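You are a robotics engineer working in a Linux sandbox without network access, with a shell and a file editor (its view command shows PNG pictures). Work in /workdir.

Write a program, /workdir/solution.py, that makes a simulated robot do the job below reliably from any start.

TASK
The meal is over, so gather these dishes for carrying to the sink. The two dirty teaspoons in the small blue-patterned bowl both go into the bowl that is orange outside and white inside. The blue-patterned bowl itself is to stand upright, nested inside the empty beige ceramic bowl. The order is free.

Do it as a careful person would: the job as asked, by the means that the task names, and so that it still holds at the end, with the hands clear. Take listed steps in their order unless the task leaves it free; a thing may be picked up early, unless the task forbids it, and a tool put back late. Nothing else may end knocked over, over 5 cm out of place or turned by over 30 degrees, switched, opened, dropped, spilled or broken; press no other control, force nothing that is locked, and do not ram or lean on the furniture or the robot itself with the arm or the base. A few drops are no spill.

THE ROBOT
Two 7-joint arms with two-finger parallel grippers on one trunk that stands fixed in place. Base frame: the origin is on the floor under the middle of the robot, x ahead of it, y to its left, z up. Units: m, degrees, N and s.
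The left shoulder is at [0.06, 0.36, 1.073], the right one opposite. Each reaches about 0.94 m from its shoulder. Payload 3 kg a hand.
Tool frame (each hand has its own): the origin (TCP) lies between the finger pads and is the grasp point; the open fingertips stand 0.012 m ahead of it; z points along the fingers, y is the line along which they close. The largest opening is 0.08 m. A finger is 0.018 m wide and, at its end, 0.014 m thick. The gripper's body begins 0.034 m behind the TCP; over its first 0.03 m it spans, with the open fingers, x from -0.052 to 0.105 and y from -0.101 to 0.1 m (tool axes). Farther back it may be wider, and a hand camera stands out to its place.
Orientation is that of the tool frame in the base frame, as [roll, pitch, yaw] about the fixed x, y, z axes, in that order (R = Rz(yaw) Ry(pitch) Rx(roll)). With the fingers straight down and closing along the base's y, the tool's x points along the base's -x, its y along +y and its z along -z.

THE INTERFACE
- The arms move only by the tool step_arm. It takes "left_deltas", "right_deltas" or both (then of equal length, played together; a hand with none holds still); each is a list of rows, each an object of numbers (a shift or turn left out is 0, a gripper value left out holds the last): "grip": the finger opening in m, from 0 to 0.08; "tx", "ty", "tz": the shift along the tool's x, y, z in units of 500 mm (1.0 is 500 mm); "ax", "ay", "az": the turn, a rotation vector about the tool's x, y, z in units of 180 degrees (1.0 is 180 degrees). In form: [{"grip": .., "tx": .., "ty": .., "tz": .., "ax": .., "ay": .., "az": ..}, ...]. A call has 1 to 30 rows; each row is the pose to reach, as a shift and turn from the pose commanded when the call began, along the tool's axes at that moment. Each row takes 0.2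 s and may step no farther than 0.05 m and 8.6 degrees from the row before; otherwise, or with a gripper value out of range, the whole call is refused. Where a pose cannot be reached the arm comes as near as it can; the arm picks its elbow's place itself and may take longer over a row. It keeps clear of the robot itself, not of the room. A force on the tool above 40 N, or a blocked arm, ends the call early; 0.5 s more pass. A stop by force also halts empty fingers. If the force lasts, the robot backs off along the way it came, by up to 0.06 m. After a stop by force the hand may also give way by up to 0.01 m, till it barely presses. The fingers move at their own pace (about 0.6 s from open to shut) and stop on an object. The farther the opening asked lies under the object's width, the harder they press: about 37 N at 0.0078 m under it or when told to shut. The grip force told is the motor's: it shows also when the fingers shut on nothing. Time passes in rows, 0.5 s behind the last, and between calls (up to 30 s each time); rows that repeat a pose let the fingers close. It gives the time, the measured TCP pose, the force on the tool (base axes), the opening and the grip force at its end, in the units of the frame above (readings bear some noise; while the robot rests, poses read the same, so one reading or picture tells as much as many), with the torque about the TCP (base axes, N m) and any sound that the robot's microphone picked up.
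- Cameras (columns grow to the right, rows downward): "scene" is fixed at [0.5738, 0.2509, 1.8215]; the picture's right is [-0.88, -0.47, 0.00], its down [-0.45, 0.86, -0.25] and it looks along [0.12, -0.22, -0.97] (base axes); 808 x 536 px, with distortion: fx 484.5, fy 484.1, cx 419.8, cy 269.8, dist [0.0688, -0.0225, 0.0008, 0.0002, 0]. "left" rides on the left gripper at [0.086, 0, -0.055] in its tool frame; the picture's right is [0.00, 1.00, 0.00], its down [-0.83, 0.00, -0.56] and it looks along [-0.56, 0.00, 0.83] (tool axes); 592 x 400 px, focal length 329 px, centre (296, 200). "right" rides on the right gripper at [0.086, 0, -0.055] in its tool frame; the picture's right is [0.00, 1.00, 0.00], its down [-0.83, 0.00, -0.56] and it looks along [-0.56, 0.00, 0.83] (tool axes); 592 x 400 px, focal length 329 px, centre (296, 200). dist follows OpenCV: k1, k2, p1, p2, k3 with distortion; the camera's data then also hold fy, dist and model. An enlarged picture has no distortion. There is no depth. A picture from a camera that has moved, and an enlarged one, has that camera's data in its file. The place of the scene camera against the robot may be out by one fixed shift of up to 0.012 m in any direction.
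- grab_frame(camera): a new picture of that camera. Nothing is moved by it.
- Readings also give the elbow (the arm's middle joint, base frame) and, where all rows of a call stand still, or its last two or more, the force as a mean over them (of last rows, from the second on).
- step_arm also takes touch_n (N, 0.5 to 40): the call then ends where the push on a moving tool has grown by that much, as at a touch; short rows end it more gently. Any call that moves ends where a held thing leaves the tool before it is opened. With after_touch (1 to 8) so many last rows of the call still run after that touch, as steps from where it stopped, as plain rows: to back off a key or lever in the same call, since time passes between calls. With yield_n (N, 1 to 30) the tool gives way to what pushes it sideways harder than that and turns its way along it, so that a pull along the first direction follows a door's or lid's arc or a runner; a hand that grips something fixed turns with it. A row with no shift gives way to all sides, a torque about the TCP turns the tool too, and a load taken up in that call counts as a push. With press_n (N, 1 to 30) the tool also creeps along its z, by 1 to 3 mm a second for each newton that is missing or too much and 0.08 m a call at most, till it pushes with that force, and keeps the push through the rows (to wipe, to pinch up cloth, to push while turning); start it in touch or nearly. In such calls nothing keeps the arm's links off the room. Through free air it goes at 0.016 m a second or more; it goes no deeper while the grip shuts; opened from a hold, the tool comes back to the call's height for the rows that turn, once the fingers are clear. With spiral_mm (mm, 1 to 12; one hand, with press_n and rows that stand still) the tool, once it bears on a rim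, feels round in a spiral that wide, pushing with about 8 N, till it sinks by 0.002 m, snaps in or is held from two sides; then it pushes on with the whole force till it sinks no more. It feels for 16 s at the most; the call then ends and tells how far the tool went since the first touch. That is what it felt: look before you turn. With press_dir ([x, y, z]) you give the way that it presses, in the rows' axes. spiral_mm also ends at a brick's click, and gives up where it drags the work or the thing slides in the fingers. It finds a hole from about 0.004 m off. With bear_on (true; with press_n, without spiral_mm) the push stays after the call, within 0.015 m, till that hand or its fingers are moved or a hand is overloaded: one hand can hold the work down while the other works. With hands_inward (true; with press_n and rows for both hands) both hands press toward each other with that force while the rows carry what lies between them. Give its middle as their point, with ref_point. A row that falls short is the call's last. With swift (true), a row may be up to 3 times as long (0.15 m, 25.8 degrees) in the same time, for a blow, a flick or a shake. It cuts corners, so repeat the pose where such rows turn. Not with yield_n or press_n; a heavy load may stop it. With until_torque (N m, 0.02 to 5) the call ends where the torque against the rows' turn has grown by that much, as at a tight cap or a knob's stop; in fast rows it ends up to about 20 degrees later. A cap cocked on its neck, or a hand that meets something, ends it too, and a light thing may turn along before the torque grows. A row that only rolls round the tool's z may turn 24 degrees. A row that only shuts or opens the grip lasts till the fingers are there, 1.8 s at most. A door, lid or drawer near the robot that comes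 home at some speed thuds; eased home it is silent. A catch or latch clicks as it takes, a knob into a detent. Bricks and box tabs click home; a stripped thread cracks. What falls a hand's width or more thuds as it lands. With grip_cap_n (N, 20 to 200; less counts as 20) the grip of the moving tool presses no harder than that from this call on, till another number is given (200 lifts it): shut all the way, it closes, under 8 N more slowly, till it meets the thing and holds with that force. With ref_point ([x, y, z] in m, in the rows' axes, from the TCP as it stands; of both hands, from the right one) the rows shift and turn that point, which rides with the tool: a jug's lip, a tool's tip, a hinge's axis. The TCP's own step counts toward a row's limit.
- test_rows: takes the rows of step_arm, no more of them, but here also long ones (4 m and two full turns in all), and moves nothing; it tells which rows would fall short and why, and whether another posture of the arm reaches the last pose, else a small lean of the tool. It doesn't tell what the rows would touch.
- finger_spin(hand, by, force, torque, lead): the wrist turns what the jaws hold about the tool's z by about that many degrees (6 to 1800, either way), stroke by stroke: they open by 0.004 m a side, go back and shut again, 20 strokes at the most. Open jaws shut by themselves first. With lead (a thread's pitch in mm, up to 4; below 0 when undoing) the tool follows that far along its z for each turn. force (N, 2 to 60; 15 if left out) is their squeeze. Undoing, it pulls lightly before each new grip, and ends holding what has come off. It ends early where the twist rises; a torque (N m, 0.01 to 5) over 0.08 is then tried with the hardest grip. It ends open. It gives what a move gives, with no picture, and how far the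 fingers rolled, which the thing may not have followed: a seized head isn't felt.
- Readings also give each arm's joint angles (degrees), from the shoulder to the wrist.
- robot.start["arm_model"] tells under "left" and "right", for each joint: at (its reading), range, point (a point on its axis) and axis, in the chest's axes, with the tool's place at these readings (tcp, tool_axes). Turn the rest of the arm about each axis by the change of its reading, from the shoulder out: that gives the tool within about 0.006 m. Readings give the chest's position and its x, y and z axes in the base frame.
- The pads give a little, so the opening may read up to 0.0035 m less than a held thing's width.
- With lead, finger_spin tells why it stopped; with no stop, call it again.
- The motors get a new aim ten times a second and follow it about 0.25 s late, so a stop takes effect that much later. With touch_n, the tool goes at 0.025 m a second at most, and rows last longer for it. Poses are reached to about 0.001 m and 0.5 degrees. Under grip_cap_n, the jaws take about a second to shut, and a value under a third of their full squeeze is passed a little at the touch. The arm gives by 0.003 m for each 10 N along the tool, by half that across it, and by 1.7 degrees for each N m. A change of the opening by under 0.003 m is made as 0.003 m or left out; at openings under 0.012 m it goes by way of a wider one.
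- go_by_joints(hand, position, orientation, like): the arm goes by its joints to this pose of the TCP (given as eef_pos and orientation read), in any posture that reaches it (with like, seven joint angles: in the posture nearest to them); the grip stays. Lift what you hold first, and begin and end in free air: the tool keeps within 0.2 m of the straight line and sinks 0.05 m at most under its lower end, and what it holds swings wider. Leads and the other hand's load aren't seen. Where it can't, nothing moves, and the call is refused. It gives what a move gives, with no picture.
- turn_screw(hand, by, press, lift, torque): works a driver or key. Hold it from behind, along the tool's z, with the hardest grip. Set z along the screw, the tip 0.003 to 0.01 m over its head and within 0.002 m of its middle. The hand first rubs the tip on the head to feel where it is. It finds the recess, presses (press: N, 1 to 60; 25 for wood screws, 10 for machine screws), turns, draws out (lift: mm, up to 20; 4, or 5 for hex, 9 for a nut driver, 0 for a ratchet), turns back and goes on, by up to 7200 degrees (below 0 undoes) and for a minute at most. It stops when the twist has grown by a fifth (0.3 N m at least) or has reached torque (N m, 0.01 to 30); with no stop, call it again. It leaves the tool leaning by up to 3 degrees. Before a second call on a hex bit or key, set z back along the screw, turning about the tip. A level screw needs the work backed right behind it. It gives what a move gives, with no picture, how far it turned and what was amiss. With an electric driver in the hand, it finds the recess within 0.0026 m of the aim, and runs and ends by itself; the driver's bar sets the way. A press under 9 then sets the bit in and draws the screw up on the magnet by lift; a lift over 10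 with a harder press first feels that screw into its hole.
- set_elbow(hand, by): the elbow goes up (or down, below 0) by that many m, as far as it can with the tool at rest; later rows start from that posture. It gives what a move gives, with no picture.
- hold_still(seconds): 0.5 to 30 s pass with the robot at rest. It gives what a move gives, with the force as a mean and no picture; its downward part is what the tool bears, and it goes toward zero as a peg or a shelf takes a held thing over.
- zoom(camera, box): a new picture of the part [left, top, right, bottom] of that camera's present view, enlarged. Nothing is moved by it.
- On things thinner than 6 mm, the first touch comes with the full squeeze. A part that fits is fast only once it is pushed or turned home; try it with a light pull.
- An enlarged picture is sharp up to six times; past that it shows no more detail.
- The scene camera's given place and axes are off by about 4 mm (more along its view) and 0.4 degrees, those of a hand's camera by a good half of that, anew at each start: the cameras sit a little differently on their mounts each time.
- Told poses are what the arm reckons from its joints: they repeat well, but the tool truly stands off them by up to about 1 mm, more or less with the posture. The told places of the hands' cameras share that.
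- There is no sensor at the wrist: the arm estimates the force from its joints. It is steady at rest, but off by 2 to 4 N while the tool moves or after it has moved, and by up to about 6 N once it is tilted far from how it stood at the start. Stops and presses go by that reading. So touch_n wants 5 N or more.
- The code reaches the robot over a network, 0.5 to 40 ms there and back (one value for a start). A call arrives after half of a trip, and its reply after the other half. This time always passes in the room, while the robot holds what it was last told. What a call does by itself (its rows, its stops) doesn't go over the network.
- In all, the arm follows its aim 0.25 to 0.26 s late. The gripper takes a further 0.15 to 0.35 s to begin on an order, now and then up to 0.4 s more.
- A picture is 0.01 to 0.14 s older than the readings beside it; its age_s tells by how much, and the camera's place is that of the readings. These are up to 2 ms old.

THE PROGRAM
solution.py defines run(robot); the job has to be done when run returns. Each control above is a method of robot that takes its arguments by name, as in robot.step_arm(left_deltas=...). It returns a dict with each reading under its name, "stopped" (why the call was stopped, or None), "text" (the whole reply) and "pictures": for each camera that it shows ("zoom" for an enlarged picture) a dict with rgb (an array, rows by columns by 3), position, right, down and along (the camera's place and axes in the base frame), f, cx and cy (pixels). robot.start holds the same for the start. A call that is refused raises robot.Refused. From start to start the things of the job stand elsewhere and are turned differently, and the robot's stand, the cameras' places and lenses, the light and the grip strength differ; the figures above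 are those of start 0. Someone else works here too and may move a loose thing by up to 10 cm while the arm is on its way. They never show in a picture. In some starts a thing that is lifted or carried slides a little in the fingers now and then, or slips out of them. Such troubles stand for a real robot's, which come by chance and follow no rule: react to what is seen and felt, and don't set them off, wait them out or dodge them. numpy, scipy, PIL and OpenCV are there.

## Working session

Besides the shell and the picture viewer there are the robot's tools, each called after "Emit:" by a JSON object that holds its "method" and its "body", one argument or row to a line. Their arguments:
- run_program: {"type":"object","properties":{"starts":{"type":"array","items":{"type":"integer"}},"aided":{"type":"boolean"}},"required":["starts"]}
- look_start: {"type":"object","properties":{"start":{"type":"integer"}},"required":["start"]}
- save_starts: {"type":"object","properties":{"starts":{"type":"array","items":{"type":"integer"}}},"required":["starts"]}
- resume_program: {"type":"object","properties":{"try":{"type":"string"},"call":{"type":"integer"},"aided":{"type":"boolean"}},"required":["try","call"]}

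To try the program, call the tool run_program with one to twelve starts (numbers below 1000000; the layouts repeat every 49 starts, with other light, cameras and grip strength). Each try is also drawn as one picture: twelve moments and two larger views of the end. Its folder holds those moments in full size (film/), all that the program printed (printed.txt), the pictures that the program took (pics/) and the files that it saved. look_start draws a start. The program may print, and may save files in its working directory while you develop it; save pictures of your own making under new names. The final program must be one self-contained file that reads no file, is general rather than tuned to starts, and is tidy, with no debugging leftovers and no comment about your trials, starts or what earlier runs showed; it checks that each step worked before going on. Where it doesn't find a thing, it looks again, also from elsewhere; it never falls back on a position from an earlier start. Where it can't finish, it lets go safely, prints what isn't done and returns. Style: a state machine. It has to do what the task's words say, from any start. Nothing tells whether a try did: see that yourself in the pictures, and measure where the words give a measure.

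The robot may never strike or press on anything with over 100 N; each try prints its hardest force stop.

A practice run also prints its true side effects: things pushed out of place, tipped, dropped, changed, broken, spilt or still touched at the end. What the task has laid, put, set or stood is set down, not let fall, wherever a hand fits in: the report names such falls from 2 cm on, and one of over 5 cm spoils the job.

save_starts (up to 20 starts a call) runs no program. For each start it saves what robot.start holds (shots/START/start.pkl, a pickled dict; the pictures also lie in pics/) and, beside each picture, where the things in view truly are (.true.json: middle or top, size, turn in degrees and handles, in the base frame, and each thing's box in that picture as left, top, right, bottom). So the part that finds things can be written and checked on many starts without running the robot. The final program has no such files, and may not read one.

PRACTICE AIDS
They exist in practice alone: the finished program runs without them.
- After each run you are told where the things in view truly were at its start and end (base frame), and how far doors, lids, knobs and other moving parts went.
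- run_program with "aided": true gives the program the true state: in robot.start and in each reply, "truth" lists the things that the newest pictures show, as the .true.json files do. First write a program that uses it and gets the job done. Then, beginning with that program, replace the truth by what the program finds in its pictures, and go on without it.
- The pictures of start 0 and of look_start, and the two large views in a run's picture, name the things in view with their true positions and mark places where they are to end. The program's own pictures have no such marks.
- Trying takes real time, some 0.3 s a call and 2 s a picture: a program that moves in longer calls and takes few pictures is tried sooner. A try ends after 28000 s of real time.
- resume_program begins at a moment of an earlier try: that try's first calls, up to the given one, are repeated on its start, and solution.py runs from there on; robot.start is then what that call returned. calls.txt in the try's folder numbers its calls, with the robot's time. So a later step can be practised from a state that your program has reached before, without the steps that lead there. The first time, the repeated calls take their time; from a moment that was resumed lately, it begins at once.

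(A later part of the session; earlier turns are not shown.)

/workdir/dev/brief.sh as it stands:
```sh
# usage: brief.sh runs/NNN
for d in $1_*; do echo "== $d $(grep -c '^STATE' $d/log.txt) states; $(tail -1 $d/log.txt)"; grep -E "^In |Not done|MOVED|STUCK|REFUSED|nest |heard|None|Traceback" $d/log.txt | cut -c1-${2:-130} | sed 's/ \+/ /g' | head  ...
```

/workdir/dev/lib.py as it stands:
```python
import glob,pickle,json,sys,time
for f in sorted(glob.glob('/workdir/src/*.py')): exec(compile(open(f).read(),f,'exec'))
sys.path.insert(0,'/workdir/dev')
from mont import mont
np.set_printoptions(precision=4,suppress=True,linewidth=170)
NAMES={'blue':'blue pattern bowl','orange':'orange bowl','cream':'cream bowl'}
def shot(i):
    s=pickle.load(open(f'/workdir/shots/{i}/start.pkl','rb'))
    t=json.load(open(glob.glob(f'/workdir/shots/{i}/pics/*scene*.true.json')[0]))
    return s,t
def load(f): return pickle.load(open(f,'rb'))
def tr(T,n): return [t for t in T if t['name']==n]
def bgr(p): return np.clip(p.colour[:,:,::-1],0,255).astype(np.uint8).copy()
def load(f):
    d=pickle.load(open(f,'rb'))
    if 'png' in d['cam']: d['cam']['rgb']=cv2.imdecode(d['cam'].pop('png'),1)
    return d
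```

```bash
cd /workdir && sh dev/brief.sh runs/017; grep -n -B12 -A12 "TRUE-MOVE cream" runs/017_start67/log.txt | cut -c1-190 | head -60; cat runs/017_start67/printed.txt
```

```text
== runs/017_start61 17 states; real 267 robot 169.4 pics 60
 nest 0.40 [-24. -3. 18.] 29
 nest 0.82 [4. 4. 9.] 1
== runs/017_start62 17 states; real 284 robot 170.7 pics 60
 nest 0.41 [-22. 2. 21.] 27
 nest 0.88 [-0. -5. 9.] 1
== runs/017_start63 17 states; real 282 robot 171.4 pics 60
 nest 0.39 [-23. -3. 20.] 27
 nest 0.85 [ 2. -6. 9.] 1
== runs/017_start64 17 states; real 271 robot 170.9 pics 60
 nest 0.34 [-21. -5. 18.] 24
 nest 0.87 [-2. -4. 9.] 1
== runs/017_start65 17 states; real 276 robot 169.6 pics 60
 nest 0.35 [-17. -6. 22.] 20
 nest 0.85 [ 2. -5. 9.] 1
== runs/017_start66 17 states; real 266 robot 171.5 pics 60
 nest 0.38 [-18. -8. 21.] 21
 nest 0.87 [ 0. -6. 9.] 1
== runs/017_start67 18 states; real 273 robot 171.2 pics 62
 nest 0.39 [-24. 0. 18.] 27
 [51] has_moved cream MOVED [0.6884 0.0682 0.801 ] err 4 m 0.12 0.53 0.21 0.27
 nest 0.87 [3. 2. 9.] 2
== runs/017_start68 17 states; real 259 robot 165.3 pics 60
 nest 0.33 [-22. -6. 19.] 27
 nest 0.85 [ 1. -6. 9.] 1
== runs/017_start69 17 states; real 277 robot 178.5 pics 60
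 nest 0.39 [-22. -4. 20.] 27
 nest 0.87 [-1. -6. 9.] 0
== runs/017_start70 17 states; real 267 robot 164.8 pics 60
 nest 0.38 [-22. -1. 21.] 26
 nest 0.86 [-4. -5. 9.] 1
== runs/017_start71 17 states; real 263 robot 171.4 pics 60
 nest 0.43 [-24. -4. 24.] 30
 nest 0.85 [-2. -5. 9.] 0
== runs/017_start72 17 states; real 286 robot 176.7 pics 60
 nest 0.38 [-19. -6. 23.] 23
 nest 0.83 [ 6. -4. 9.] 1
92-    [42] inspect cream [0.6285 0.0738 0.801 ] err 4 dz 1 bias [-3. -2.  0.] m 0.88 0.17 0.12 0.92 0.62
93-    nest 0.39 [-24.   0.  18.] 27
94-STATE FIND_BOWL
95-  c94 go_b left t125.7 [0.7621, 0.0326, 0.9723] [22, 34, 3, 97, 4, 17, -188] F [-1.6, 1.0, -2.2] w 0.0799  
96-  c96 go_b left t127.3 [0.7931, -0.0541, 0.9781] [29, 49, 1, 67, -1, 39, -179] F [-1.5, 0.0, -2.3] w 0.0799  
97-  c98 go_b left t128.9 [0.7035, -0.0719, 0.9726] [35, 34, -1, 97, -6, 17, -170] F [-0.9, -0.7, -2.6] w 0.0799  
98-    [46] inspect blue [ 0.7974 -0.0602  0.803 ] err 3 dz 1 bias [-5.  1. -0.] m 0.80 0.09 0.14 0.88 0.68
99-    [46] find_spoons 4.6s N=0  REST [0.25 0.28]
100-STATE GRIP_BOWL
101-    [46] plan_bowl_grasp 0.1s [ 0.7414 -0.0605  0.792 ] hd 90 lean [16.  0. -0.] open 0.035
102-  c101 go_b left t137.5 [0.7243, -0.0501, 0.9604] [33, 42, 0, 78, -12, 48, -50] F [-1.1, 0.3, -1.6] w 0.0799  
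103-  c102 step left t139.1 [0.7229, -0.0603, 0.8542] [34, 52, -1, 76, -13, 40, -47] F [-0.4, 0.4, -0.8] w 0.0347  
104:   TRUE-MOVE cream [0.685, 0.072, 0.776] 0
105-    [47] has_moved blue no m 0.54
106-  c104 step left t141.2 [0.7331, -0.0605, 0.8203] [33, 57, 0, 72, -13, 39, -47] F [0.1, -1.9, -0.7] w 0.0347  
107:   TRUE-MOVE cream [0.69, 0.072, 0.776] 0
108-    [48] has_moved blue no m 0.47
109-  c106 step left t143.1 [0.742, -0.0606, 0.793] [33, 62, -1, 67, -13, 38, -47] F [0.5, 0.0, -0.5] w 0.0347  
110-    [49] has_moved blue no m 0.35
111-  c108 step left t144.6 [0.742, -0.0606, 0.7937] [33, 62, -1, 67, -13, 38, -48] F [-1.2, -0.4, 0.5] w 0.0028  
112-  c109 step left t146.3 [0.7417, -0.0603, 0.862] [33, 54, 0, 70, -13, 43, -49] F [-0.1, -1.4, -2.3] w 0.0028  
113-STATE SET_BOWL
114-   TRUE-MOVE blue [0.796, -0.06, 0.845] 0
115-    [50] see_held_bowl tilt 0.7 seen 1.1 err [ 1. -0.  1.] m 0.41 0.43
116-    [50] plan_setting 0.0s [0.5838 0.0481 0.7984] hd 120 lean [15.  8. -0.]
117-  c111 step left t149.3 [0.5837, 0.0477, 0.8631] [46, 26, -13, 120, -20, 29, -9] F [-1.5, 0.1, -3.6] w 0.0028  
118-   TRUE-MOVE blue [0.631, 0.076, 0.847] 1
119-    [51] has_moved cream MOVED [0.6884 0.0682 0.801 ] err 4 m 0.12 0.53 0.21 0.27
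--
129-    [55] has_moved cream no m 0.43
130-  c119 step left t155.1 [0.6437, 0.0422, 0.8182] [40, 38, -11, 106, -17, 29, -14] F [-0.4, 0.7, -2.8] w 0.0028  
131-   TRUE-MOVE blue [0.691, 0.07, 0.801] 1
132-    [56] has_moved cream no m 0.38
133-  c121 step left t157.1 [0.6439, 0.0426, 0.8021] [40, 40, -11, 106, -17, 28, -13] F [0.2, -0.3, -2.3] w 0.0028 stopped in row 7 (left hand): the force on the tool changed by as much as w
134-  c122 step left t158.3 [0.6458, 0.0431, 0.802] [40, 40, -11, 105, -17, 28, -13] F [-0.1, -0.4, -1.7] w 0.0127  
135-  c123 step left t159.1 [0.6458, 0.0432, 0.802] [40, 40, -11, 105, -17, 28, -13] F [-0.1, -0.4, -1.6] w 0.0127  
136-  c124 step left t160.8 [0.6297, 0.0342, 0.8594] [42, 32, -11, 109, -17, 33, -13] F [-0.1, 0.7, -1.3] w 0.0127  
137-STATE CHECK_NEST
138-  c125 step left t162.3 [0.6126, 0.044, 0.9599] [42, 19, -10, 112, -17, 42, -15] F [-1.0, -0.1, -1.7] w 0.0127  
139-  c126 go_b left t164.3 [0.66, 0.0882, 0.9779] [31, 26, -1, 97, -29, 62, -70] F [-1.2, 0.2, -0.6] w 0.0127  
140-   TRUE-MOVE blue [0.69, 0.069, 0.783] 0
141:   TRUE-MOVE cream [0.686, 0.067, 0.776] 0
142-  c128 go_b left t165.9 [0.709, 0.003, 0.9757] [35, 45, 0, 67, -28, 76, -70] F [0.6, -0.5, -0.5] w 0.0127  
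143-  c130 go_b left t167.2 [0.6158, -0.007, 0.9708] [42, 32, 0, 89, -35, 74, -58] F [-1.3, 0.4, -0.1] w 0.0127  
144-    [60] inspect cream [0.6852 0.0636 0.801 ] err 4 dz 1 bias [-2. -2.  0.] m 0.86 0.15 0.09 0.84 0.60
145-    nest 0.87 [3. 2. 9.] 2
146-STATE FINAL_CHECK
147-  c133 go_b left t171.2 [0.442, 0.232, 1.2479] [14, -38, 0, 133, 13, 69, -42] F [-0.9, -0.9, -1.3] w 0.0127  
148-    [61] has_moved orange no m 0.64
149-    [62] has_moved cream no m 0.70
150-STATE FINISH
151-Done: both teaspoons are in the orange bowl and the blue bowl is nested.
152-real 273 robot 171.2 pics 62
Done: both teaspoons are in the orange bowl and the blue bowl is nested.
real 273 robot 171.2 pics 62
```

View /workdir/runs/017_start67/film.png

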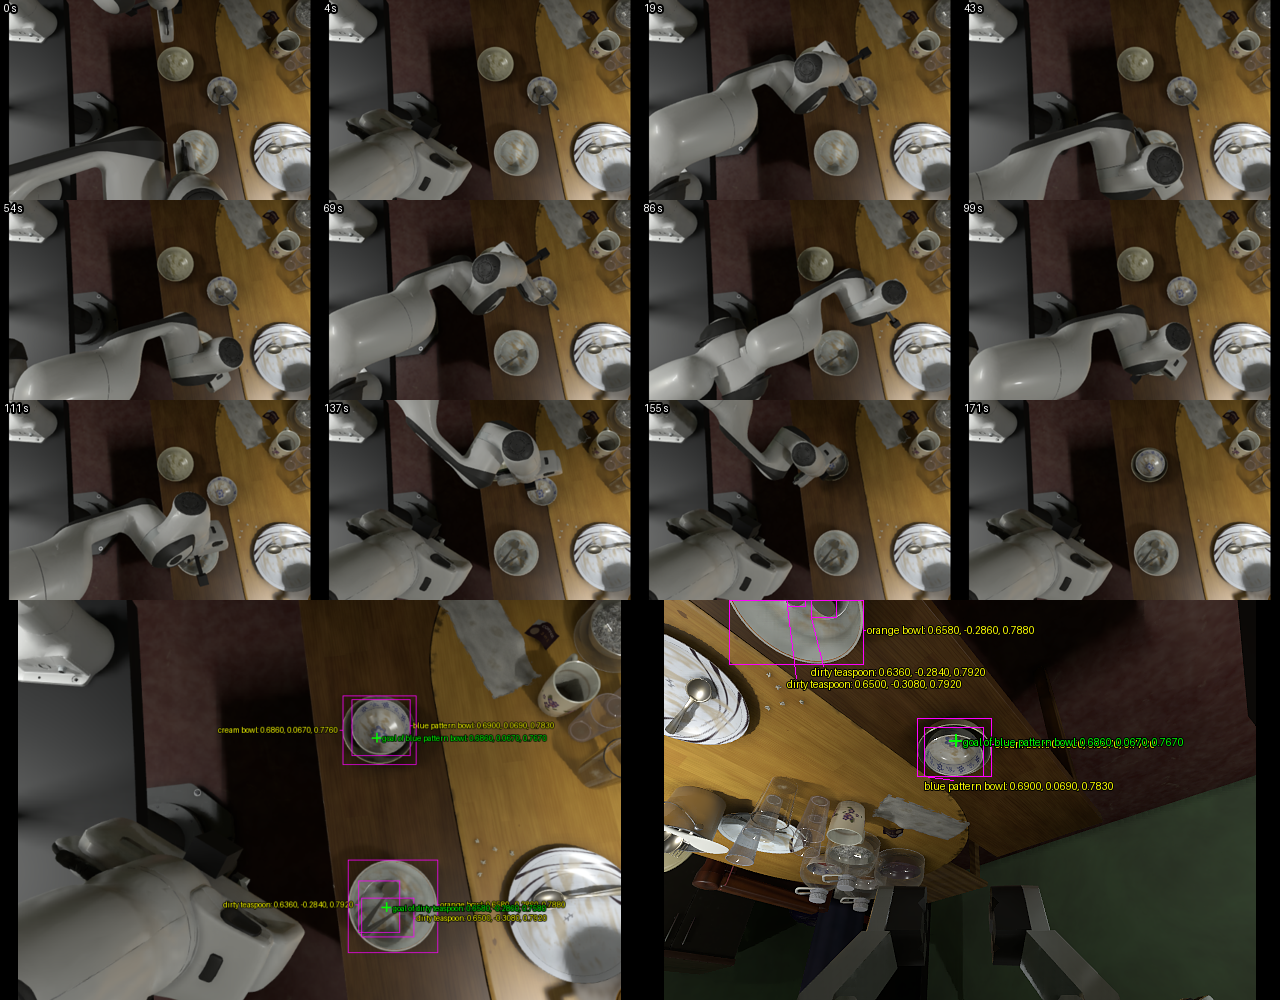

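Emit:
{"method": "run_program", "body": {
  "starts": [73,74,75,76,77,78,98,99,100,101,102,103],
  "aided": true
}}

```text
start 73: the program ran to its end; ended at 173 s after 133 calls; force stops 0; side effects: none; picture: runs/018_start73/film.png
truly, at the start (base frame, m): dirty teaspoon middle [0.816, -0.142, 0.79], turned -64.0 degrees; orange bowl middle [0.654, -0.46, 0.788], turned 73.0 degrees; dirty teaspoon middle [0.785, -0.141, 0.79], turned -104.0 degrees; blue pattern bowl middle [0.8, -0.11, 0.776], turned -90.0 degrees; cream bowl middle [0.699, 0.306, 0.776], turned 65.0 degrees; rice crumb middle [0.862, -0.276, 0.753], turned -90.0 degrees
truly, at the end (base frame, m): dirty teaspoon middle [0.632, -0.447, 0.792], turned -162.0 degrees; orange bowl middle [0.654, -0.46, 0.788], turned 73.0 degrees; dirty teaspoon middle [0.64, -0.48, 0.792], turned -165.0 degrees; blue pattern bowl middle [0.7, 0.304, 0.783], turned -125.0 degrees; cream bowl middle [0.698, 0.309, 0.776], turned 66.0 degrees
Done: both teaspoons are in the orange bowl and the blue bowl is nested.
real 282 robot 172.6 pics 60

start 74: the program ran to its end; ended at 170 s after 132 calls; force stops 0; side effects: none; picture: runs/018_start74/film.png
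truly, at the start (base frame, m): dirty teaspoon middle [0.816, -0.042, 0.79], turned -64.0 degrees; orange bowl middle [0.646, -0.198, 0.788], turned 91.0 degrees; dirty teaspoon middle [0.785, -0.041, 0.79], turned -104.0 degrees; blue pattern bowl middle [0.8, -0.01, 0.776], turned -90.0 degrees; cream bowl middle [0.661, 0.193, 0.776], turned 46.0 degrees
truly, at the end (base frame, m): dirty teaspoon middle [0.624, -0.189, 0.792], turned -154.0 degrees; orange bowl middle [0.646, -0.198, 0.788], turned 91.0 degrees; dirty teaspoon middle [0.638, -0.219, 0.792], turned -155.0 degrees; blue pattern bowl middle [0.657, 0.192, 0.783], turned -141.0 degrees; cream bowl middle [0.659, 0.198, 0.776], turned 46.0 degrees
Done: both teaspoons are in the orange bowl and the blue bowl is nested.
real 281 robot 169.4 pics 60

start 75: the program ran to its end; ended at 229 s after 168 calls; force stops 0; side effects: none; picture: runs/018_start75/film.png
truly, at the start (base frame, m): dirty teaspoon middle [0.766, -0.142, 0.79], turned -64.0 degrees; orange bowl middle [0.628, -0.436, 0.788], turned -120.0 degrees; dirty teaspoon middle [0.735, -0.141, 0.79], turned -104.0 degrees; blue pattern bowl middle [0.75, -0.11, 0.776], turned -90.0 degrees; cream bowl middle [0.634, 0.139, 0.776], turned -14.0 degrees
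truly, at the end (base frame, m): dirty teaspoon middle [0.613, -0.457, 0.793], turned -165.0 degrees; orange bowl middle [0.628, -0.436, 0.788], turned -120.0 degrees; dirty teaspoon middle [0.616, -0.433, 0.787], turned -157.0 degrees; blue pattern bowl middle [0.636, 0.141, 0.783], turned -139.0 degrees; cream bowl middle [0.634, 0.145, 0.776], turned -13.0 degrees
In LAY_SPOON, the held thing slipped out of the fingers.
In LAY_SPOON, the right hand was held up on its way.
Done: both teaspoons are in the orange bowl and the blue bowl is nested.
real 417 robot 228.7 pics 77

start 76: the program ran to its end; ended at 172 s after 132 calls; force stops 0; side effects: none; picture: runs/018_start76/film.png
truly, at the start (base frame, m): dirty teaspoon middle [0.816, -0.142, 0.79], turned -64.0 degrees; orange bowl middle [0.652, -0.332, 0.788], turned -101.0 degrees; dirty teaspoon middle [0.785, -0.141, 0.79], turned -104.0 degrees; blue pattern bowl middle [0.8, -0.11, 0.776], turned -90.0 degrees; cream bowl middle [0.657, 0.251, 0.776], turned 45.0 degrees
truly, at the end (base frame, m): dirty teaspoon middle [0.63, -0.33, 0.793], turned -139.0 degrees; orange bowl middle [0.652, -0.332, 0.788], turned -101.0 degrees; dirty teaspoon middle [0.642, -0.354, 0.792], turned -159.0 degrees; blue pattern bowl middle [0.657, 0.244, 0.783], turned -136.0 degrees; cream bowl middle [0.657, 0.252, 0.776], turned 45.0 degrees
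Done: both teaspoons are in the orange bowl and the blue bowl is nested.
real 293 robot 172.2 pics 60

start 77: the program ran to its end; ended at 170 s after 132 calls; force stops 0; side effects: none; picture: runs/018_start77/film.png
truly, at the start (base frame, m): dirty teaspoon middle [0.766, -0.092, 0.79], turned -64.0 degrees; orange bowl middle [0.63, -0.384, 0.788], turned -3.0 degrees; dirty teaspoon middle [0.735, -0.091, 0.79], turned -104.0 degrees; blue pattern bowl middle [0.75, -0.06, 0.776], turned -90.0 degrees; cream bowl middle [0.668, 0.237, 0.776], turned 125.0 degrees; rice crumb middle [0.812, -0.226, 0.753], turned -90.0 degrees
truly, at the end (base frame, m): dirty teaspoon middle [0.61, -0.374, 0.792], turned -162.0 degrees; orange bowl middle [0.63, -0.384, 0.788], turned -3.0 degrees; dirty teaspoon middle [0.622, -0.406, 0.792], turned -164.0 degrees; blue pattern bowl middle [0.666, 0.236, 0.783], turned -128.0 degrees; cream bowl middle [0.667, 0.241, 0.776], turned 126.0 degrees
Done: both teaspoons are in the orange bowl and the blue bowl is nested.
real 281 robot 169.9 pics 60

start 78: the program ran to its end; ended at 173 s after 132 calls; force stops 0; side effects: none; picture: runs/018_start78/film.png
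truly, at the start (base frame, m): dirty teaspoon middle [0.866, -0.092, 0.79], turned -64.0 degrees; orange bowl middle [0.72, -0.256, 0.788], turned -3.0 degrees; dirty teaspoon middle [0.835, -0.091, 0.79], turned -104.0 degrees; blue pattern bowl middle [0.85, -0.06, 0.776], turned -90.0 degrees; cream bowl middle [0.689, 0.179, 0.776], turned -103.0 degrees
truly, at the end (base frame, m): dirty teaspoon middle [0.698, -0.25, 0.792], turned -148.0 degrees; orange bowl middle [0.72, -0.256, 0.788], turned -3.0 degrees; dirty teaspoon middle [0.716, -0.281, 0.792], turned -149.0 degrees; blue pattern bowl middle [0.686, 0.178, 0.783], turned -133.0 degrees; cream bowl middle [0.687, 0.182, 0.776], turned -104.0 degrees
Done: both teaspoons are in the orange bowl and the blue bowl is nested.
real 293 robot 173.1 pics 60

start 98: the program ran to its end; ended at 169 s after 132 calls; force stops 0; side effects: none; picture: runs/018_start98/film.png
truly, at the start (base frame, m): dirty teaspoon middle [0.816, -0.042, 0.79], turned -64.0 degrees; orange bowl middle [0.654, -0.293, 0.788], turned 95.0 degrees; dirty teaspoon middle [0.785, -0.041, 0.79], turned -104.0 degrees; blue pattern bowl middle [0.8, -0.01, 0.776], turned -90.0 degrees; cream bowl middle [0.72, 0.338, 0.776], turned -45.0 degrees
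truly, at the end (base frame, m): dirty teaspoon middle [0.634, -0.289, 0.792], turned -137.0 degrees; orange bowl middle [0.654, -0.293, 0.788], turned 95.0 degrees; dirty teaspoon middle [0.645, -0.316, 0.792], turned -158.0 degrees; blue pattern bowl middle [0.726, 0.34, 0.783], turned -121.0 degrees; cream bowl middle [0.718, 0.341, 0.776], turned -45.0 degrees
Done: both teaspoons are in the orange bowl and the blue bowl is nested.
real 273 robot 168.6 pics 60

start 99: the program ran to its end; ended at 249 s after 182 calls; force stops 0; side effects: none; picture: runs/018_start99/film.png
truly, at the start (base frame, m): dirty teaspoon middle [0.816, -0.092, 0.79], turned -64.0 degrees; orange bowl middle [0.746, -0.27, 0.788], turned -174.0 degrees; dirty teaspoon middle [0.785, -0.091, 0.79], turned -104.0 degrees; blue pattern bowl middle [0.8, -0.06, 0.776], turned -90.0 degrees; cream bowl middle [0.633, 0.215, 0.776], turned 9.0 degrees
truly, at the end (base frame, m): dirty teaspoon middle [0.723, -0.274, 0.792], turned -128.0 degrees; orange bowl middle [0.746, -0.27, 0.788], turned -174.0 degrees; dirty teaspoon middle [0.744, -0.288, 0.788], turned -151.0 degrees; blue pattern bowl middle [0.631, 0.216, 0.783], turned -142.0 degrees; cream bowl middle [0.633, 0.22, 0.776], turned 11.0 degrees
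In GRIP_SPOON, the blue bowl is out of sight.
In GRIP_SPOON, the held thing slipped out of the fingers.
Done: both teaspoons are in the orange bowl and the blue bowl is nested.
real 403 robot 248.5 pics 84

start 100: the program ran to its end; ended at 179 s after 132 calls; force stops 0; side effects: none; picture: runs/018_start100/film.png
truly, at the start (base frame, m): dirty teaspoon middle [0.866, -0.042, 0.79], turned -64.0 degrees; orange bowl middle [0.771, -0.305, 0.788], turned 11.0 degrees; dirty teaspoon middle [0.835, -0.041, 0.79], turned -104.0 degrees; blue pattern bowl middle [0.85, -0.01, 0.776], turned -90.0 degrees; cream bowl middle [0.7, 0.255, 0.776], turned 88.0 degrees
truly, at the end (base frame, m): dirty teaspoon middle [0.742, -0.3, 0.798], turned -121.0 degrees; orange bowl middle [0.771, -0.305, 0.788], turned 11.0 degrees; dirty teaspoon middle [0.762, -0.324, 0.792], turned -150.0 degrees; blue pattern bowl middle [0.696, 0.253, 0.783], turned -130.0 degrees; cream bowl middle [0.698, 0.259, 0.776], turned 88.0 degrees
Done: both teaspoons are in the orange bowl and the blue bowl is nested.
real 295 robot 179.2 pics 60

start 101: the program ran to its end; ended at 168 s after 132 calls; force stops 0; side effects: none; picture: runs/018_start101/film.png
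truly, at the start (base frame, m): dirty teaspoon middle [0.766, -0.142, 0.79], turned -64.0 degrees; orange bowl middle [0.657, -0.423, 0.788], turned 51.0 degrees; dirty teaspoon middle [0.735, -0.141, 0.79], turned -104.0 degrees; blue pattern bowl middle [0.75, -0.11, 0.776], turned -90.0 degrees; cream bowl middle [0.695, 0.067, 0.776], turned -33.0 degrees; rice crumb middle [0.8, -0.298, 0.753], turned 50.0 degrees; rice crumb middle [0.812, -0.276, 0.753], turned -90.0 degrees; rice crumb middle [0.807, -0.232, 0.753], turned 120.0 degrees
truly, at the end (base frame, m): dirty teaspoon middle [0.636, -0.413, 0.792], turned -161.0 degrees; orange bowl middle [0.657, -0.423, 0.788], turned 51.0 degrees; dirty teaspoon middle [0.647, -0.445, 0.792], turned -163.0 degrees; blue pattern bowl middle [0.698, 0.067, 0.783], turned -49.0 degrees; cream bowl middle [0.693, 0.065, 0.776], turned -34.0 degrees
Done: both teaspoons are in the orange bowl and the blue bowl is nested.
real 285 robot 167.3 pics 60

start 102: the program ran to its end; ended at 280 s after 210 calls; force stops 0; side effects: none; picture: runs/018_start102/film.png
truly, at the start (base frame, m): dirty teaspoon middle [0.766, -0.142, 0.79], turned -64.0 degrees; orange bowl middle [0.615, -0.374, 0.788], turned 99.0 degrees; dirty teaspoon middle [0.735, -0.141, 0.79], turned -104.0 degrees; blue pattern bowl middle [0.75, -0.11, 0.776], turned -90.0 degrees; cream bowl middle [0.652, 0.202, 0.776], turned -52.0 degrees; dish rag middle [0.919, 0.214, 0.753], its own corners [[0.82, 0.32, 0.754], [0.902, 0.072, 0.754], [1.012, 0.109, 0.755], [0.934, 0.354, 0.753]], 99% lying open
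truly, at the end (base frame, m): dirty teaspoon middle [0.607, -0.389, 0.786], turned -169.0 degrees; orange bowl middle [0.615, -0.374, 0.788], turned 99.0 degrees; dirty teaspoon middle [0.593, -0.371, 0.792], turned -144.0 degrees; blue pattern bowl middle [0.647, 0.203, 0.783], turned -116.0 degrees; cream bowl middle [0.65, 0.208, 0.776], turned -51.0 degrees
In GRIP_SPOON, the blue bowl is out of sight.
In GRIP_BOWL, the held thing slipped out of the fingers.
In SET_BOWL, the held thing slipped out of the fingers.
Done: both teaspoons are in the orange bowl and the blue bowl is nested.
real 504 robot 280.1 pics 97

start 103: the program ran to its end; ended at 171 s after 132 calls; force stops 0; side effects: none; picture: runs/018_start103/film.png
truly, at the start (base frame, m): dirty teaspoon middle [0.816, -0.092, 0.79], turned -64.0 degrees; orange bowl middle [0.662, -0.42, 0.788], turned 174.0 degrees; dirty teaspoon middle [0.785, -0.091, 0.79], turned -104.0 degrees; blue pattern bowl middle [0.8, -0.06, 0.776], turned -90.0 degrees; cream bowl middle [0.678, 0.241, 0.776], turned -12.0 degrees
truly, at the end (base frame, m): dirty teaspoon middle [0.642, -0.411, 0.792], turned -161.0 degrees; orange bowl middle [0.662, -0.42, 0.788], turned 174.0 degrees; dirty teaspoon middle [0.654, -0.44, 0.792], turned -162.0 degrees; blue pattern bowl middle [0.681, 0.237, 0.783], turned -133.0 degrees; cream bowl middle [0.678, 0.243, 0.776], turned -11.0 degrees
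Done: both teaspoons are in the orange bowl and the blue bowl is nested.
real 277 robot 170.7 pics 60
```

```bash
cd /workdir && grep -n -B22 -A14 "held up" runs/018_start75/log.txt | sed 's/ \+/ /g' | cut -c1-260
```

```text
95- c91 step right t129.2 [0.6753, -0.2108, 0.8249] [10, 33, 2, 114, 44, 28, 81] F [-0.9, 1.4, 0.8] w 0.036 
96- [43] has_moved blue no m 0.40
97- c93 step right t131.3 [0.6808, -0.1978, 0.7932] [9, 38, 5, 111, 44, 25, 82] F [-0.4, 0.0, -0.5] w 0.036 
98- [44] has_moved blue no m 0.39
99- c95 step right t133.3 [0.6853, -0.1858, 0.7653] [9, 42, 6, 108, 45, 24, 81] F [0.1, 0.2, 0.3] w 0.036 
100- [45] has_moved blue no m 0.42
101- c97 step right t134.6 [0.6852, -0.1858, 0.765] [9, 42, 6, 108, 45, 24, 81] F [-0.9, 0.5, -0.2] w 0.0017 
102- c98 step right t136.1 [0.6846, -0.1861, 0.8154] [11, 36, 4, 110, 43, 28, 84] F [-0.6, 0.9, -0.8] w 0.0017 
103-STATE LAY_SPOON
104- c99 step right t137.8 [0.6644, -0.1908, 0.959] [14, 17, -1, 117, 34, 39, 95] F [0.1, 0.3, -2.0] w 0.0017 
105- c100 step right t142.4 [0.5806, -0.4486, 0.9854] [-3, 3, -7, 129, 0, 48, -25] F [-0.3, 0.4, 0.8] w 0.0017 
106- c102 step right t143.3 [0.5805, -0.4486, 0.9608] [-3, 5, -7, 130, 1, 45, -27] F [-0.5, 0.0, 0.5] w 0.0017 
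107- [48] has_moved orange no m 0.63
108- [48] fit_held_spoon 0.8s ('0.64 pitch -34 (exp -26) [ 0.0436 -0.0147] roll 270', ('miderr', array([ 3., -6., -7.])))
109- [48] plan_laying 2.8s [ 0.5857 -0.4293 0.8614] hd -164 lean [-69. -21. -0.]
110- c105 step right t149.7 [0.5855, -0.4286, 0.9599] [6, 52, -8, 65, -17, 132, -22] F [-0.9, 0.1, 0.6] w 0.0017 
111- c106 step right t151.0 [0.5856, -0.4297, 0.9017] [5, 57, -7, 65, -16, 126, -20] F [-0.7, 1.1, 0.0] w 0.0017 
112- [49] has_moved orange no m 0.42
113- c108 step right t153.5 [0.5861, -0.4293, 0.8609] [5, 62, -7, 63, -15, 124, -19] F [-1.4, 1.5, 0.5] w 0.0017 
114- [50] has_moved orange no m 0.35
115- c110 step right t155.1 [0.5862, -0.4293, 0.8609] [5, 62, -7, 63, -15, 124, -19] F [-1.2, 1.5, 0.6] w 0.0105 
116- c111 step right t156.6 [0.6235, -0.4178, 0.8744] [5, 81, -10, 25, -15, 142, -26] F [-0.7, 0.6, 0.3] w 0.0105 
117:In LAY_SPOON, the right hand was held up on its way.
118-STATE RECOVER
119-STATE SURVEY
120- c112 step right t158.0 [0.6029, -0.4163, 0.9599] [9, 58, -13, 55, -14, 135, -25] F [-0.9, 1.7, 0.9] w 0.0105 
121- c113 go_b right t161.4 [0.4413, -0.2315, 1.2479] [14, -38, -1, 133, 12, 69, -41] F [-0.4, 0.2, 1.2] w 0.0105 
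122- [51] find_bowls 0.4s {'blue': '[ 0.738 -0.104 0.803] err 13', 'cream': '[0.622 0.146 0.801] err 14', 'orange': '[ 0.618 -0.434 0.825] err 10'}
123-STATE COUNT_SPOONS
124- c115 go_b right t164.0 [0.6067, -0.3331, 0.9695] [10, 14, 3, 116, -36, 68, -50] F [0.1, 0.0, 1.3] w 0.0105 
125- c117 go_b right t165.1 [0.6791, -0.3911, 0.9761] [3, 22, 1, 104, -31, 64, -62] F [-0.9, 1.3, 0.6] w 0.0105 
126- c119 go_b right t166.6 [0.5932, -0.4374, 0.9784] [-1, 7, -1, 125, -31, 55, -64] F [-1.0, -0.7, 0.8] w 0.0105 
127- [55] inspect orange [ 0.6285 -0.4351 0.825 ] err 1 dz 5 bias [ 4. -11. 0.] m 0.74 0.12 0.07 0.86 0.62
128- [55] find_spoons 11.4s N=2 [0.57 0.77] [ 0.6126 -0.4568 0.7912] [-165. 31. 2.] err [-1. 0. -2.] 3 | [0.62 0.71] [ 0.6159 -0.4325 0.7856] [-156. 25. 156.] err [ 2. 18. -12.] 35 REST [0.62 0.7 ]
129-STATE CHECK_NEST
130- c122 go_b right t173.8 [0.4411, -0.2317, 1.2478] [14, -38, 0, 133, 13, 69, -42] F [-0.8, 0.3, -0.4] w 0.0105 
131- c123 go_b left t175.9 [0.5913, 0.165, 0.9791] [23, 11, 4, 119, -32, 57, -65] F [-0.1, 0.3, 0.1] w 0.0799 
```

```bash
cd /workdir && grep -n -B12 -A6 "out of sight" runs/018_start99/log.txt | sed 's/ \+/ /g' | cut -c1-230; echo ======; grep -n -B10 -A6 "out of sight" runs/018_start102/log.txt | sed 's/ \+/ /g' | cut -c1-230;  echo ======; sed -n '/In GRIP_BOWL/,$p' runs/018_start102/log.txt | grep -v "go_b" | sed 's/ \+/ /g' | cut -c1-200 | head -60
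```

```text
14- c16 go_b right t21.1 [0.7441, -0.144, 0.9719] [15, 25, 3, 111, 8, 11, -192] F [0.5, 1.3, 0.4] w 0.08 
15- [10] inspect blue [ 0.8003 -0.0615 0.803 ] err 2 dz -6 bias [ 1. -1. -0.] m 0.46 0.17 0.12 0.75 0.41
16- [10] find_spoons 5.8s N=2 [0.53 0.61] [ 0.7854 -0.0917 0.7921] [-105. 25. -1.] err [-0. -0. 3.] 3 | [0.46 0.6 ] [ 0.8162 -0.0927 0.7922] [-65. 26. -10.] err [ 0. -2. -0.] 6 REST [0.44 0.6 ]
17-STATE GRIP_SPOON
18- [10] plan_spoon_grasp 0.8s [ 0.775 -0.1312 0.8108] hd -105 lean [ -3. -12. -0.] open 0.036
19- c19 go_b right t29.4 [0.7559, -0.1377, 0.9594] [20, 44, 0, 68, -10, 75, -52] F [1.3, -0.6, -0.4] w 0.08 
20- c20 step right t30.8 [0.7784, -0.1178, 0.8755] [21, 58, 0, 56, -11, 73, -51] F [-0.1, -1.5, 0.0] w 0.0363 
21- [11] has_moved blue no m 0.31 0.34 0.12 0.08
22- c22 step right t33.4 [0.7764, -0.125, 0.8398] [20, 59, 0, 59, -11, 69, -50] F [1.9, 0.7, -0.8] w 0.0363 
23- [12] has_moved blue no m 0.32 0.35 0.11 0.11
24- c24 step right t35.6 [0.7745, -0.1314, 0.8101] [20, 61, 0, 60, -11, 66, -50] F [-0.2, 0.2, -0.4] w 0.0363 
25- [13] has_moved STUCK 0.30 0.31 0.21 0.16
26:In GRIP_SPOON, the blue bowl is out of sight.
27-STATE RECOVER
28-STATE SURVEY
29- c26 step right t38.0 [0.7559, -0.1382, 0.9604] [19, 44, 1, 68, -11, 75, -52] F [0.3, -0.2, -2.0] w 0.0363 
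30- c27 go_b right t41.1 [0.4407, -0.2313, 1.2476] [13, -38, 0, 133, 13, 70, -42] F [1.2, 1.7, -0.5] w 0.0363 
31- [14] find_bowls 1.0s {'blue': '[ 0.794 -0.058 0.803] err 6', 'cream': '[0.624 0.218 0.801] err 9', 'orange': '[ 0.74 -0.27 0.825] err 6'}
32-STATE COUNT_SPOONS
======
55-STATE GRIP_SPOON
56- [26] plan_spoon_grasp 1.3s [ 0.6937 -0.1259 0.8016] hd -125 lean [17. 3. -0.] open 0.036
57- c56 go_b right t77.2 [0.6755, -0.1322, 0.9604] [21, 19, 0, 115, -7, 29, -29] F [0.9, 0.2, 0.4] w 0.02 
58- c57 step right t79.3 [0.6744, -0.1299, 0.8631] [22, 30, -1, 116, -9, 18, -26] F [-0.9, 0.5, 1.5] w 0.036 
59- [27] has_moved blue no m 0.45
60- c59 step right t81.4 [0.685, -0.1271, 0.8313] [22, 35, -1, 112, -9, 16, -26] F [-0.5, 0.6, 2.8] w 0.036 
61- [28] has_moved blue no m 0.37
62- c61 step right t83.5 [0.6938, -0.1258, 0.8018] [21, 40, -2, 110, -9, 14, -26] F [0.9, -2.0, 3.2] w 0.0362 
63- TRUE-MOVE blue [0.757, -0.105, 0.784] 17
64- [29] has_moved STUCK 0.19 0.19 0.19 0.20
65:In GRIP_SPOON, the blue bowl is out of sight.
66-STATE RECOVER
67-STATE SURVEY
68- c63 step right t86.0 [0.6748, -0.1329, 0.9599] [19, 19, 1, 116, -7, 28, -28] F [1.8, 0.4, -1.0] w 0.036 
69- c64 go_b right t88.4 [0.4406, -0.2319, 1.2472] [14, -38, 0, 133, 13, 69, -41] F [1.3, -0.7, 1.6] w 0.036 
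70- TRUE-MOVE blue [0.766, -0.1, 0.776] 0
71- [30] find_bowls 0.6s {'blue': '[ 0.768 -0.102 0.803] err 3', 'cream': '[0.652 0.2 0.801] err 2', 'orange': '[ 0.616 -0.38 0.825] err 6'}
======
In GRIP_BOWL, the held thing slipped out of the fingers.
STATE RECOVER
STATE SURVEY
 c134 step left t185.0 [0.7047, -0.0561, 0.9597] [30, 38, 4, 85, -4, 41, -88] F [-0.9, 0.1, -3.2] w 0.0 
 TRUE-MOVE blue [0.752, -0.09, 0.776] 0
 [62] find_bowls 0.3s {'blue': '[ 0.754 -0.092 0.803] err 3', 'cream': '[0.652 0.2 0.801] err 2', 'orange': '[ 0.616 -0.38 0.825] err 6'}
STATE CHECK_NEST
 [66] inspect cream [0.6504 0.2054 0.801 ] err 4 dz 2 bias [-0. 6. 0.] m 0.78 0.07 0.15 0.77 0.74
 nest 0.27 [ 6. -18. 12.] 16
STATE FIND_BOWL
 [70] inspect blue [ 0.7548 -0.0888 0.803 ] err 3 dz 2 bias [ 3. 3. -0.] m 0.68 0.11 0.11 0.80 0.54
 [70] find_spoons 7.4s N=0 REST [0.13 0.5 ]
STATE GRIP_BOWL
 [70] plan_bowl_grasp 0.1s [ 0.7078 -0.0585 0.792 ] hd 57 lean [13. -9. -0.] open 0.035
 c152 step left t213.4 [0.6928, -0.0488, 0.8537] [32, 45, 1, 90, -2, 29, -89] F [-1.6, 0.8, -0.6] w 0.035 
 [71] has_moved blue no m 0.62
 c154 step left t215.6 [0.7007, -0.0533, 0.8208] [32, 50, 1, 86, -2, 28, -89] F [-1.7, 1.1, -0.2] w 0.035 
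 [72] has_moved blue no m 0.48
 c156 step left t217.7 [0.708, -0.0592, 0.7921] [32, 55, 1, 82, -2, 27, -88] F [-0.7, 0.0, -0.3] w 0.035 
 [73] has_moved blue no m 0.43
 c158 step left t219.1 [0.7079, -0.0594, 0.7922] [32, 55, 1, 82, -2, 27, -88] F [-0.8, -0.8, -0.1] w 0.0048 
 c159 step left t220.8 [0.7078, -0.0592, 0.8621] [31, 47, 2, 84, -3, 32, -88] F [0.8, 0.9, -3.1] w 0.0164 
STATE SET_BOWL
 TRUE-MOVE blue [0.735, -0.079, 0.793] 31
 [74] see_held_bowl tilt 0.7 seen 46.6 err [ 19. -10. 53.] m 0.14 0.30
 [74] plan_setting 0.0s [0.6351 0.2546 0.7984] hd 17 lean [ 5. -16. -0.]
 c161 step left t221.6 [0.7072, -0.0541, 0.8629] [31, 46, 2, 86, -3, 32, -89] F [0.2, -1.0, -2.7] w 0.0 stopped in row 1 (left hand): the held thing left the tool; the commanded pose is now the 
In SET_BOWL, the held thing slipped out of the fingers.
STATE RECOVER
STATE SURVEY
 c162 step left t223.1 [0.6901, -0.0434, 0.9605] [30, 34, 4, 91, -3, 38, -89] F [-1.4, 0.1, -2.6] w 0.0 
 TRUE-MOVE blue [0.712, -0.063, 0.776] 0
 [75] find_bowls 0.2s {'blue': '[ 0.714 -0.066 0.803] err 4', 'cream': '[0.652 0.2 0.801] err 2', 'orange': '[ 0.616 -0.38 0.825] err 6'}
STATE CHECK_NEST
 [79] inspect cream [0.6501 0.2056 0.801 ] err 4 dz 2 bias [-1. 6. 0.] m 0.80 0.08 0.10 0.88 0.73
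 nest 0.33 [-19. -11. 21.] 24
STATE FIND_BOWL
 [83] inspect blue [ 0.7149 -0.0612 0.803 ] err 3 dz 3 bias [ 3. 3. -0.] m 0.73 0.14 0.11 0.88 0.60
 [83] find_spoons 4.3s N=0 REST [0.2 0.53]
STATE GRIP_BOWL
 [83] plan_bowl_grasp 0.1s [ 0.6773 -0.0198 0.792 ] hd 42 lean [ 11. -12. -0.] open 0.035
 c180 step left t248.0 [0.6655, -0.0066, 0.8549] [29, 38, 2, 102, 8, 25, -114] F [-1.4, 0.8, -0.7] w 0.035 
 [84] has_moved blue no m 0.67
 c182 step left t250.2 [0.6718, -0.0136, 0.8214] [29, 43, 3, 99, 8, 23, -114] F [-0.7, 0.8, -1.7] w 0.035 
 [85] has_moved blue no m 0.60
 c184 step left t252.3 [0.6772, -0.0202, 0.7922] [30, 48, 1, 96, 9, 22, -114] F [-1.7, 1.4, -1.8] w 0.035 
 [86] has_moved blue no m 0.42
 c186 step left t253.7 [0.6772, -0.0203, 0.7923] [30, 48, 1, 96, 9, 22, -115] F [-1.4, 0.9, -1.7] w 0.0028 
 c187 step left t255.4 [0.6776, -0.0197, 0.8618] [30, 40, 1, 98, 8, 28, -113] F [-1.7, 0.7, -5.9] w 0.0028 
STATE SET_BOWL
 TRUE-MOVE blue [0.712, -0.061, 0.846] 0
 [87] see_held_bowl tilt 0.9 seen 0.9 err [ 3. 1. -0.] m 0.51 0.50
 [87] plan_setting 0.0s [0.639 0.2559 0.7984] hd 13 lean [ 4. -16. -0.]
 c189 step left t259.4 [0.6385, 0.2548, 0.8625] [-8, 24, 17, 123, 19, 30, -177] F [-0.5, -0.4, -2.5] w 0.0028 
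 TRUE-MOVE blue [0.648, 0.201, 0.847] 0
 [88] has_moved cream no m 0.53
 [89] see_held_bowl tilt 0.1 seen 0.7 err [ 3. -1. 0.] m 0.64 0.66
 [89] plan_setting 0.0s [0.6389 0.2559 0.7984] hd 13 lean [ 4. -16. -0.]
 c192 step left t260.6 [0.639, 0.256, 0.8624] [-8, 24, 16, 123, 19, 30, -177] F [-0.9, -0.4, -2.0] w 0.0028 
 [90] has_moved cream no m 0.52
```

```bash
cd /workdir && sed -n '14,30p;48,56p' runs/018_start102/log.txt | sed 's/ \+/ /g' | cut -c1-230; echo ....; grep -B14 "In GRIP_BOWL" runs/018_start102/log.txt | sed 's/ \+/ /g' | cut -c1-200; ls runs/018_start102/*.pkl | sed -n '24,30p;58,62p;72,75p'; cat dev/show.py
```

```text
 c16 go_b right t20.5 [0.7206, -0.1321, 0.9783] [24, 33, 1, 86, -28, 66, -72] F [2.3, 1.1, -0.4] w 0.08 
 [10] inspect blue [ 0.7498 -0.1117 0.803 ] err 2 dz -0 bias [ 5. -3. -0.] m 0.87 0.13 0.12 0.71 0.59
 [10] find_spoons 7.3s N=1 [0.3 0.58] [ 0.766 -0.1434 0.7897] [-64. 25. -13.] err [ 1. -3. -3.] 6 REST [0.37 0.49]
STATE GRIP_SPOON
 [10] plan_spoon_grasp 0.2s [ 0.7841 -0.1801 0.8085] hd -64 lean [ 0. 0. -0.] open 0.036
 c19 go_b right t27.7 [0.7649, -0.1842, 0.9601] [13, 38, 1, 80, -1, 62, -102] F [-1.3, -0.5, 0.3] w 0.08 
 c20 step right t29.0 [0.784, -0.1808, 0.8744] [13, 48, 2, 74, -2, 57, -102] F [-0.9, -1.2, 1.7] w 0.0356 
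 [11] has_moved blue no m 0.56
 c22 step right t31.3 [0.7834, -0.1797, 0.8368] [13, 52, 2, 74, -2, 54, -102] F [0.4, -0.2, 3.7] w 0.0356 
 [12] has_moved blue no m 0.60
 c24 step right t33.2 [0.7844, -0.1801, 0.8088] [12, 55, 2, 74, -2, 52, -102] F [-1.3, 1.2, 3.2] w 0.0356 
 [13] has_moved blue no m 0.55
 c26 step right t34.5 [0.7844, -0.1804, 0.8088] [12, 54, 2, 74, -2, 51, -101] F [-0.8, 1.5, 2.8] w 0.0112 
 c27 step right t36.0 [0.7849, -0.1804, 0.859] [12, 50, 2, 75, -2, 55, -101] F [0.4, 0.4, -0.6] w 0.0112 
STATE LAY_SPOON
 c28 step right t37.7 [0.7646, -0.185, 0.9601] [13, 38, 1, 80, -1, 62, -102] F [0.1, -1.0, 1.3] w 0.0112 
 c29 step right t41.5 [0.567, -0.3894, 0.9846] [12, 0, -15, 133, 0, 48, -20] F [1.1, 1.7, 0.5] w 0.0112 
 [22] find_spoons 5.9s N=1 [0.41 0.61] [ 0.6051 -0.3949 0.7895] [-165. 30. 8.] err [-1. -2. -2.] 4 REST [0.18 0.03]
STATE FIND_SPOON
 c49 go_b right t65.5 [0.6839, -0.0314, 0.9699] [36, 41, 0, 76, -35, 78, -61] F [2.6, -1.1, -0.3] w 0.02 
 c51 go_b right t67.4 [0.7751, -0.0495, 0.9757] [30, 58, 1, 44, -29, 84, -75] F [0.5, 1.3, 0.2] w 0.02 
 c53 go_b right t69.3 [0.7189, -0.1289, 0.9781] [24, 33, 2, 86, -30, 67, -71] F [3.3, 0.2, 0.5] w 0.02 
 [26] inspect blue [ 0.7496 -0.1119 0.803 ] err 2 dz 1 bias [ 5. -3. -0.] m 0.77 0.12 0.09 0.71 0.47
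 [26] find_spoons 7.7s N=1 [0.5 0.62] [ 0.7199 -0.0895 0.8054] [-126. -5. 5.] err [ -0. -2. -10.] 17 REST [0.2 0.43]
STATE GRIP_SPOON
 [26] plan_spoon_grasp 1.3s [ 0.6937 -0.1259 0.8016] hd -125 lean [17. 3. -0.] open 0.036
....
 c122 go_b left t164.2 [0.6686, -0.1084, 0.9724] [38, 33, 0, 98, -7, 17, -170] F [0.6, 0.6, -1.5] w 0.08 
 [58] inspect blue [ 0.7691 -0.0986 0.803 ] err 3 dz 3 bias [ 3. 3. -0.] m 0.77 0.13 0.11 0.84 0.51
 [58] find_spoons 17.5s N=0 REST [0.17 0.35]
STATE GRIP_BOWL
 [58] plan_bowl_grasp 0.1s [ 0.7221 -0.0682 0.792 ] hd 57 lean [13. -9. -0.] open 0.035
 c125 go_b left t174.7 [0.7056, -0.0574, 0.9596] [32, 38, 1, 85, -1, 41, -89] F [-0.8, -0.3, -2.1] w 0.08 
 c126 step left t176.2 [0.7064, -0.0588, 0.8553] [31, 47, 2, 85, -2, 32, -88] F [-2.2, 1.5, -0.7] w 0.0352 
 [59] has_moved blue no m 0.61
 c128 step left t178.5 [0.7151, -0.0636, 0.8205] [31, 53, 2, 80, -3, 32, -88] F [-2.3, 0.2, -1.8] w 0.0352 
 [60] has_moved blue no m 0.47
 c130 step left t180.4 [0.7224, -0.0677, 0.7922] [31, 58, 2, 76, -3, 31, -89] F [-2.2, 0.0, 0.0] w 0.0352 
 [61] has_moved blue no m 0.42
 c132 step left t181.7 [0.7223, -0.0676, 0.7921] [31, 58, 2, 76, -3, 30, -89] F [-2.7, 0.3, 0.5] w 0.0044 
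 c133 step left t183.5 [0.7218, -0.0675, 0.8615] [31, 50, 3, 79, -3, 36, -89] F [-1.7, 0.4, -2.8] w 0.0 stopped in row 6 (left hand): the held thing left the tool; the commanded pose is now the 
In GRIP_BOWL, the held thing slipped out of the fingers.
runs/018_start102/024_right_find_spoon-inspect-look_round.pkl
runs/018_start102/025_right_find_spoon-inspect-look_round.pkl
runs/018_start102/026_left_find_spoon-inspect-remember.pkl
runs/018_start102/027_left_grip_spoon-has_moved.pkl
runs/018_start102/028_left_grip_spoon-has_moved.pkl
runs/018_start102/029_left_grip_spoon-has_moved.pkl
runs/018_start102/030_scene_survey.pkl
runs/018_start102/058_right_find_bowl-inspect-remember.pkl
runs/018_start102/059_right_grip_bowl-has_moved.pkl
runs/018_start102/060_right_grip_bowl-has_moved.pkl
runs/018_start102/061_right_grip_bowl-has_moved.pkl
runs/018_start102/062_scene_survey.pkl
runs/018_start102/072_right_grip_bowl-has_moved.pkl
runs/018_start102/073_right_grip_bowl-has_moved.pkl
runs/018_start102/074_right_set_bowl-see_held_bowl.pkl
runs/018_start102/075_scene_survey.pkl
exec(open('/workdir/dev/lib.py').read())
d=sys.argv[1]; sel=sys.argv[4:]
fs=[f for f in sorted(glob.glob(d+'/*.pkl')) if not sel or any((s.isdigit() and int(f.split('/')[-1][:3])==int(s)) or (not s.isdigit() and s in f) for s in sel)]
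mont([load(f)['cam']['rgb'][:,:,::-1].copy() for f in fs],'dev/v.png',int(sys.argv[2]),int(sys.argv[3]),[f.split('/')[-2][-7:]+'/'+f.split('/')[-1][:-4] for f in fs])
```

```bash
cd /workdir && python3 dev/show.py runs/018_start102 4 400 7 8 9 23 24 25 28 29 61 73 74 86
```

```text
(no output)
```

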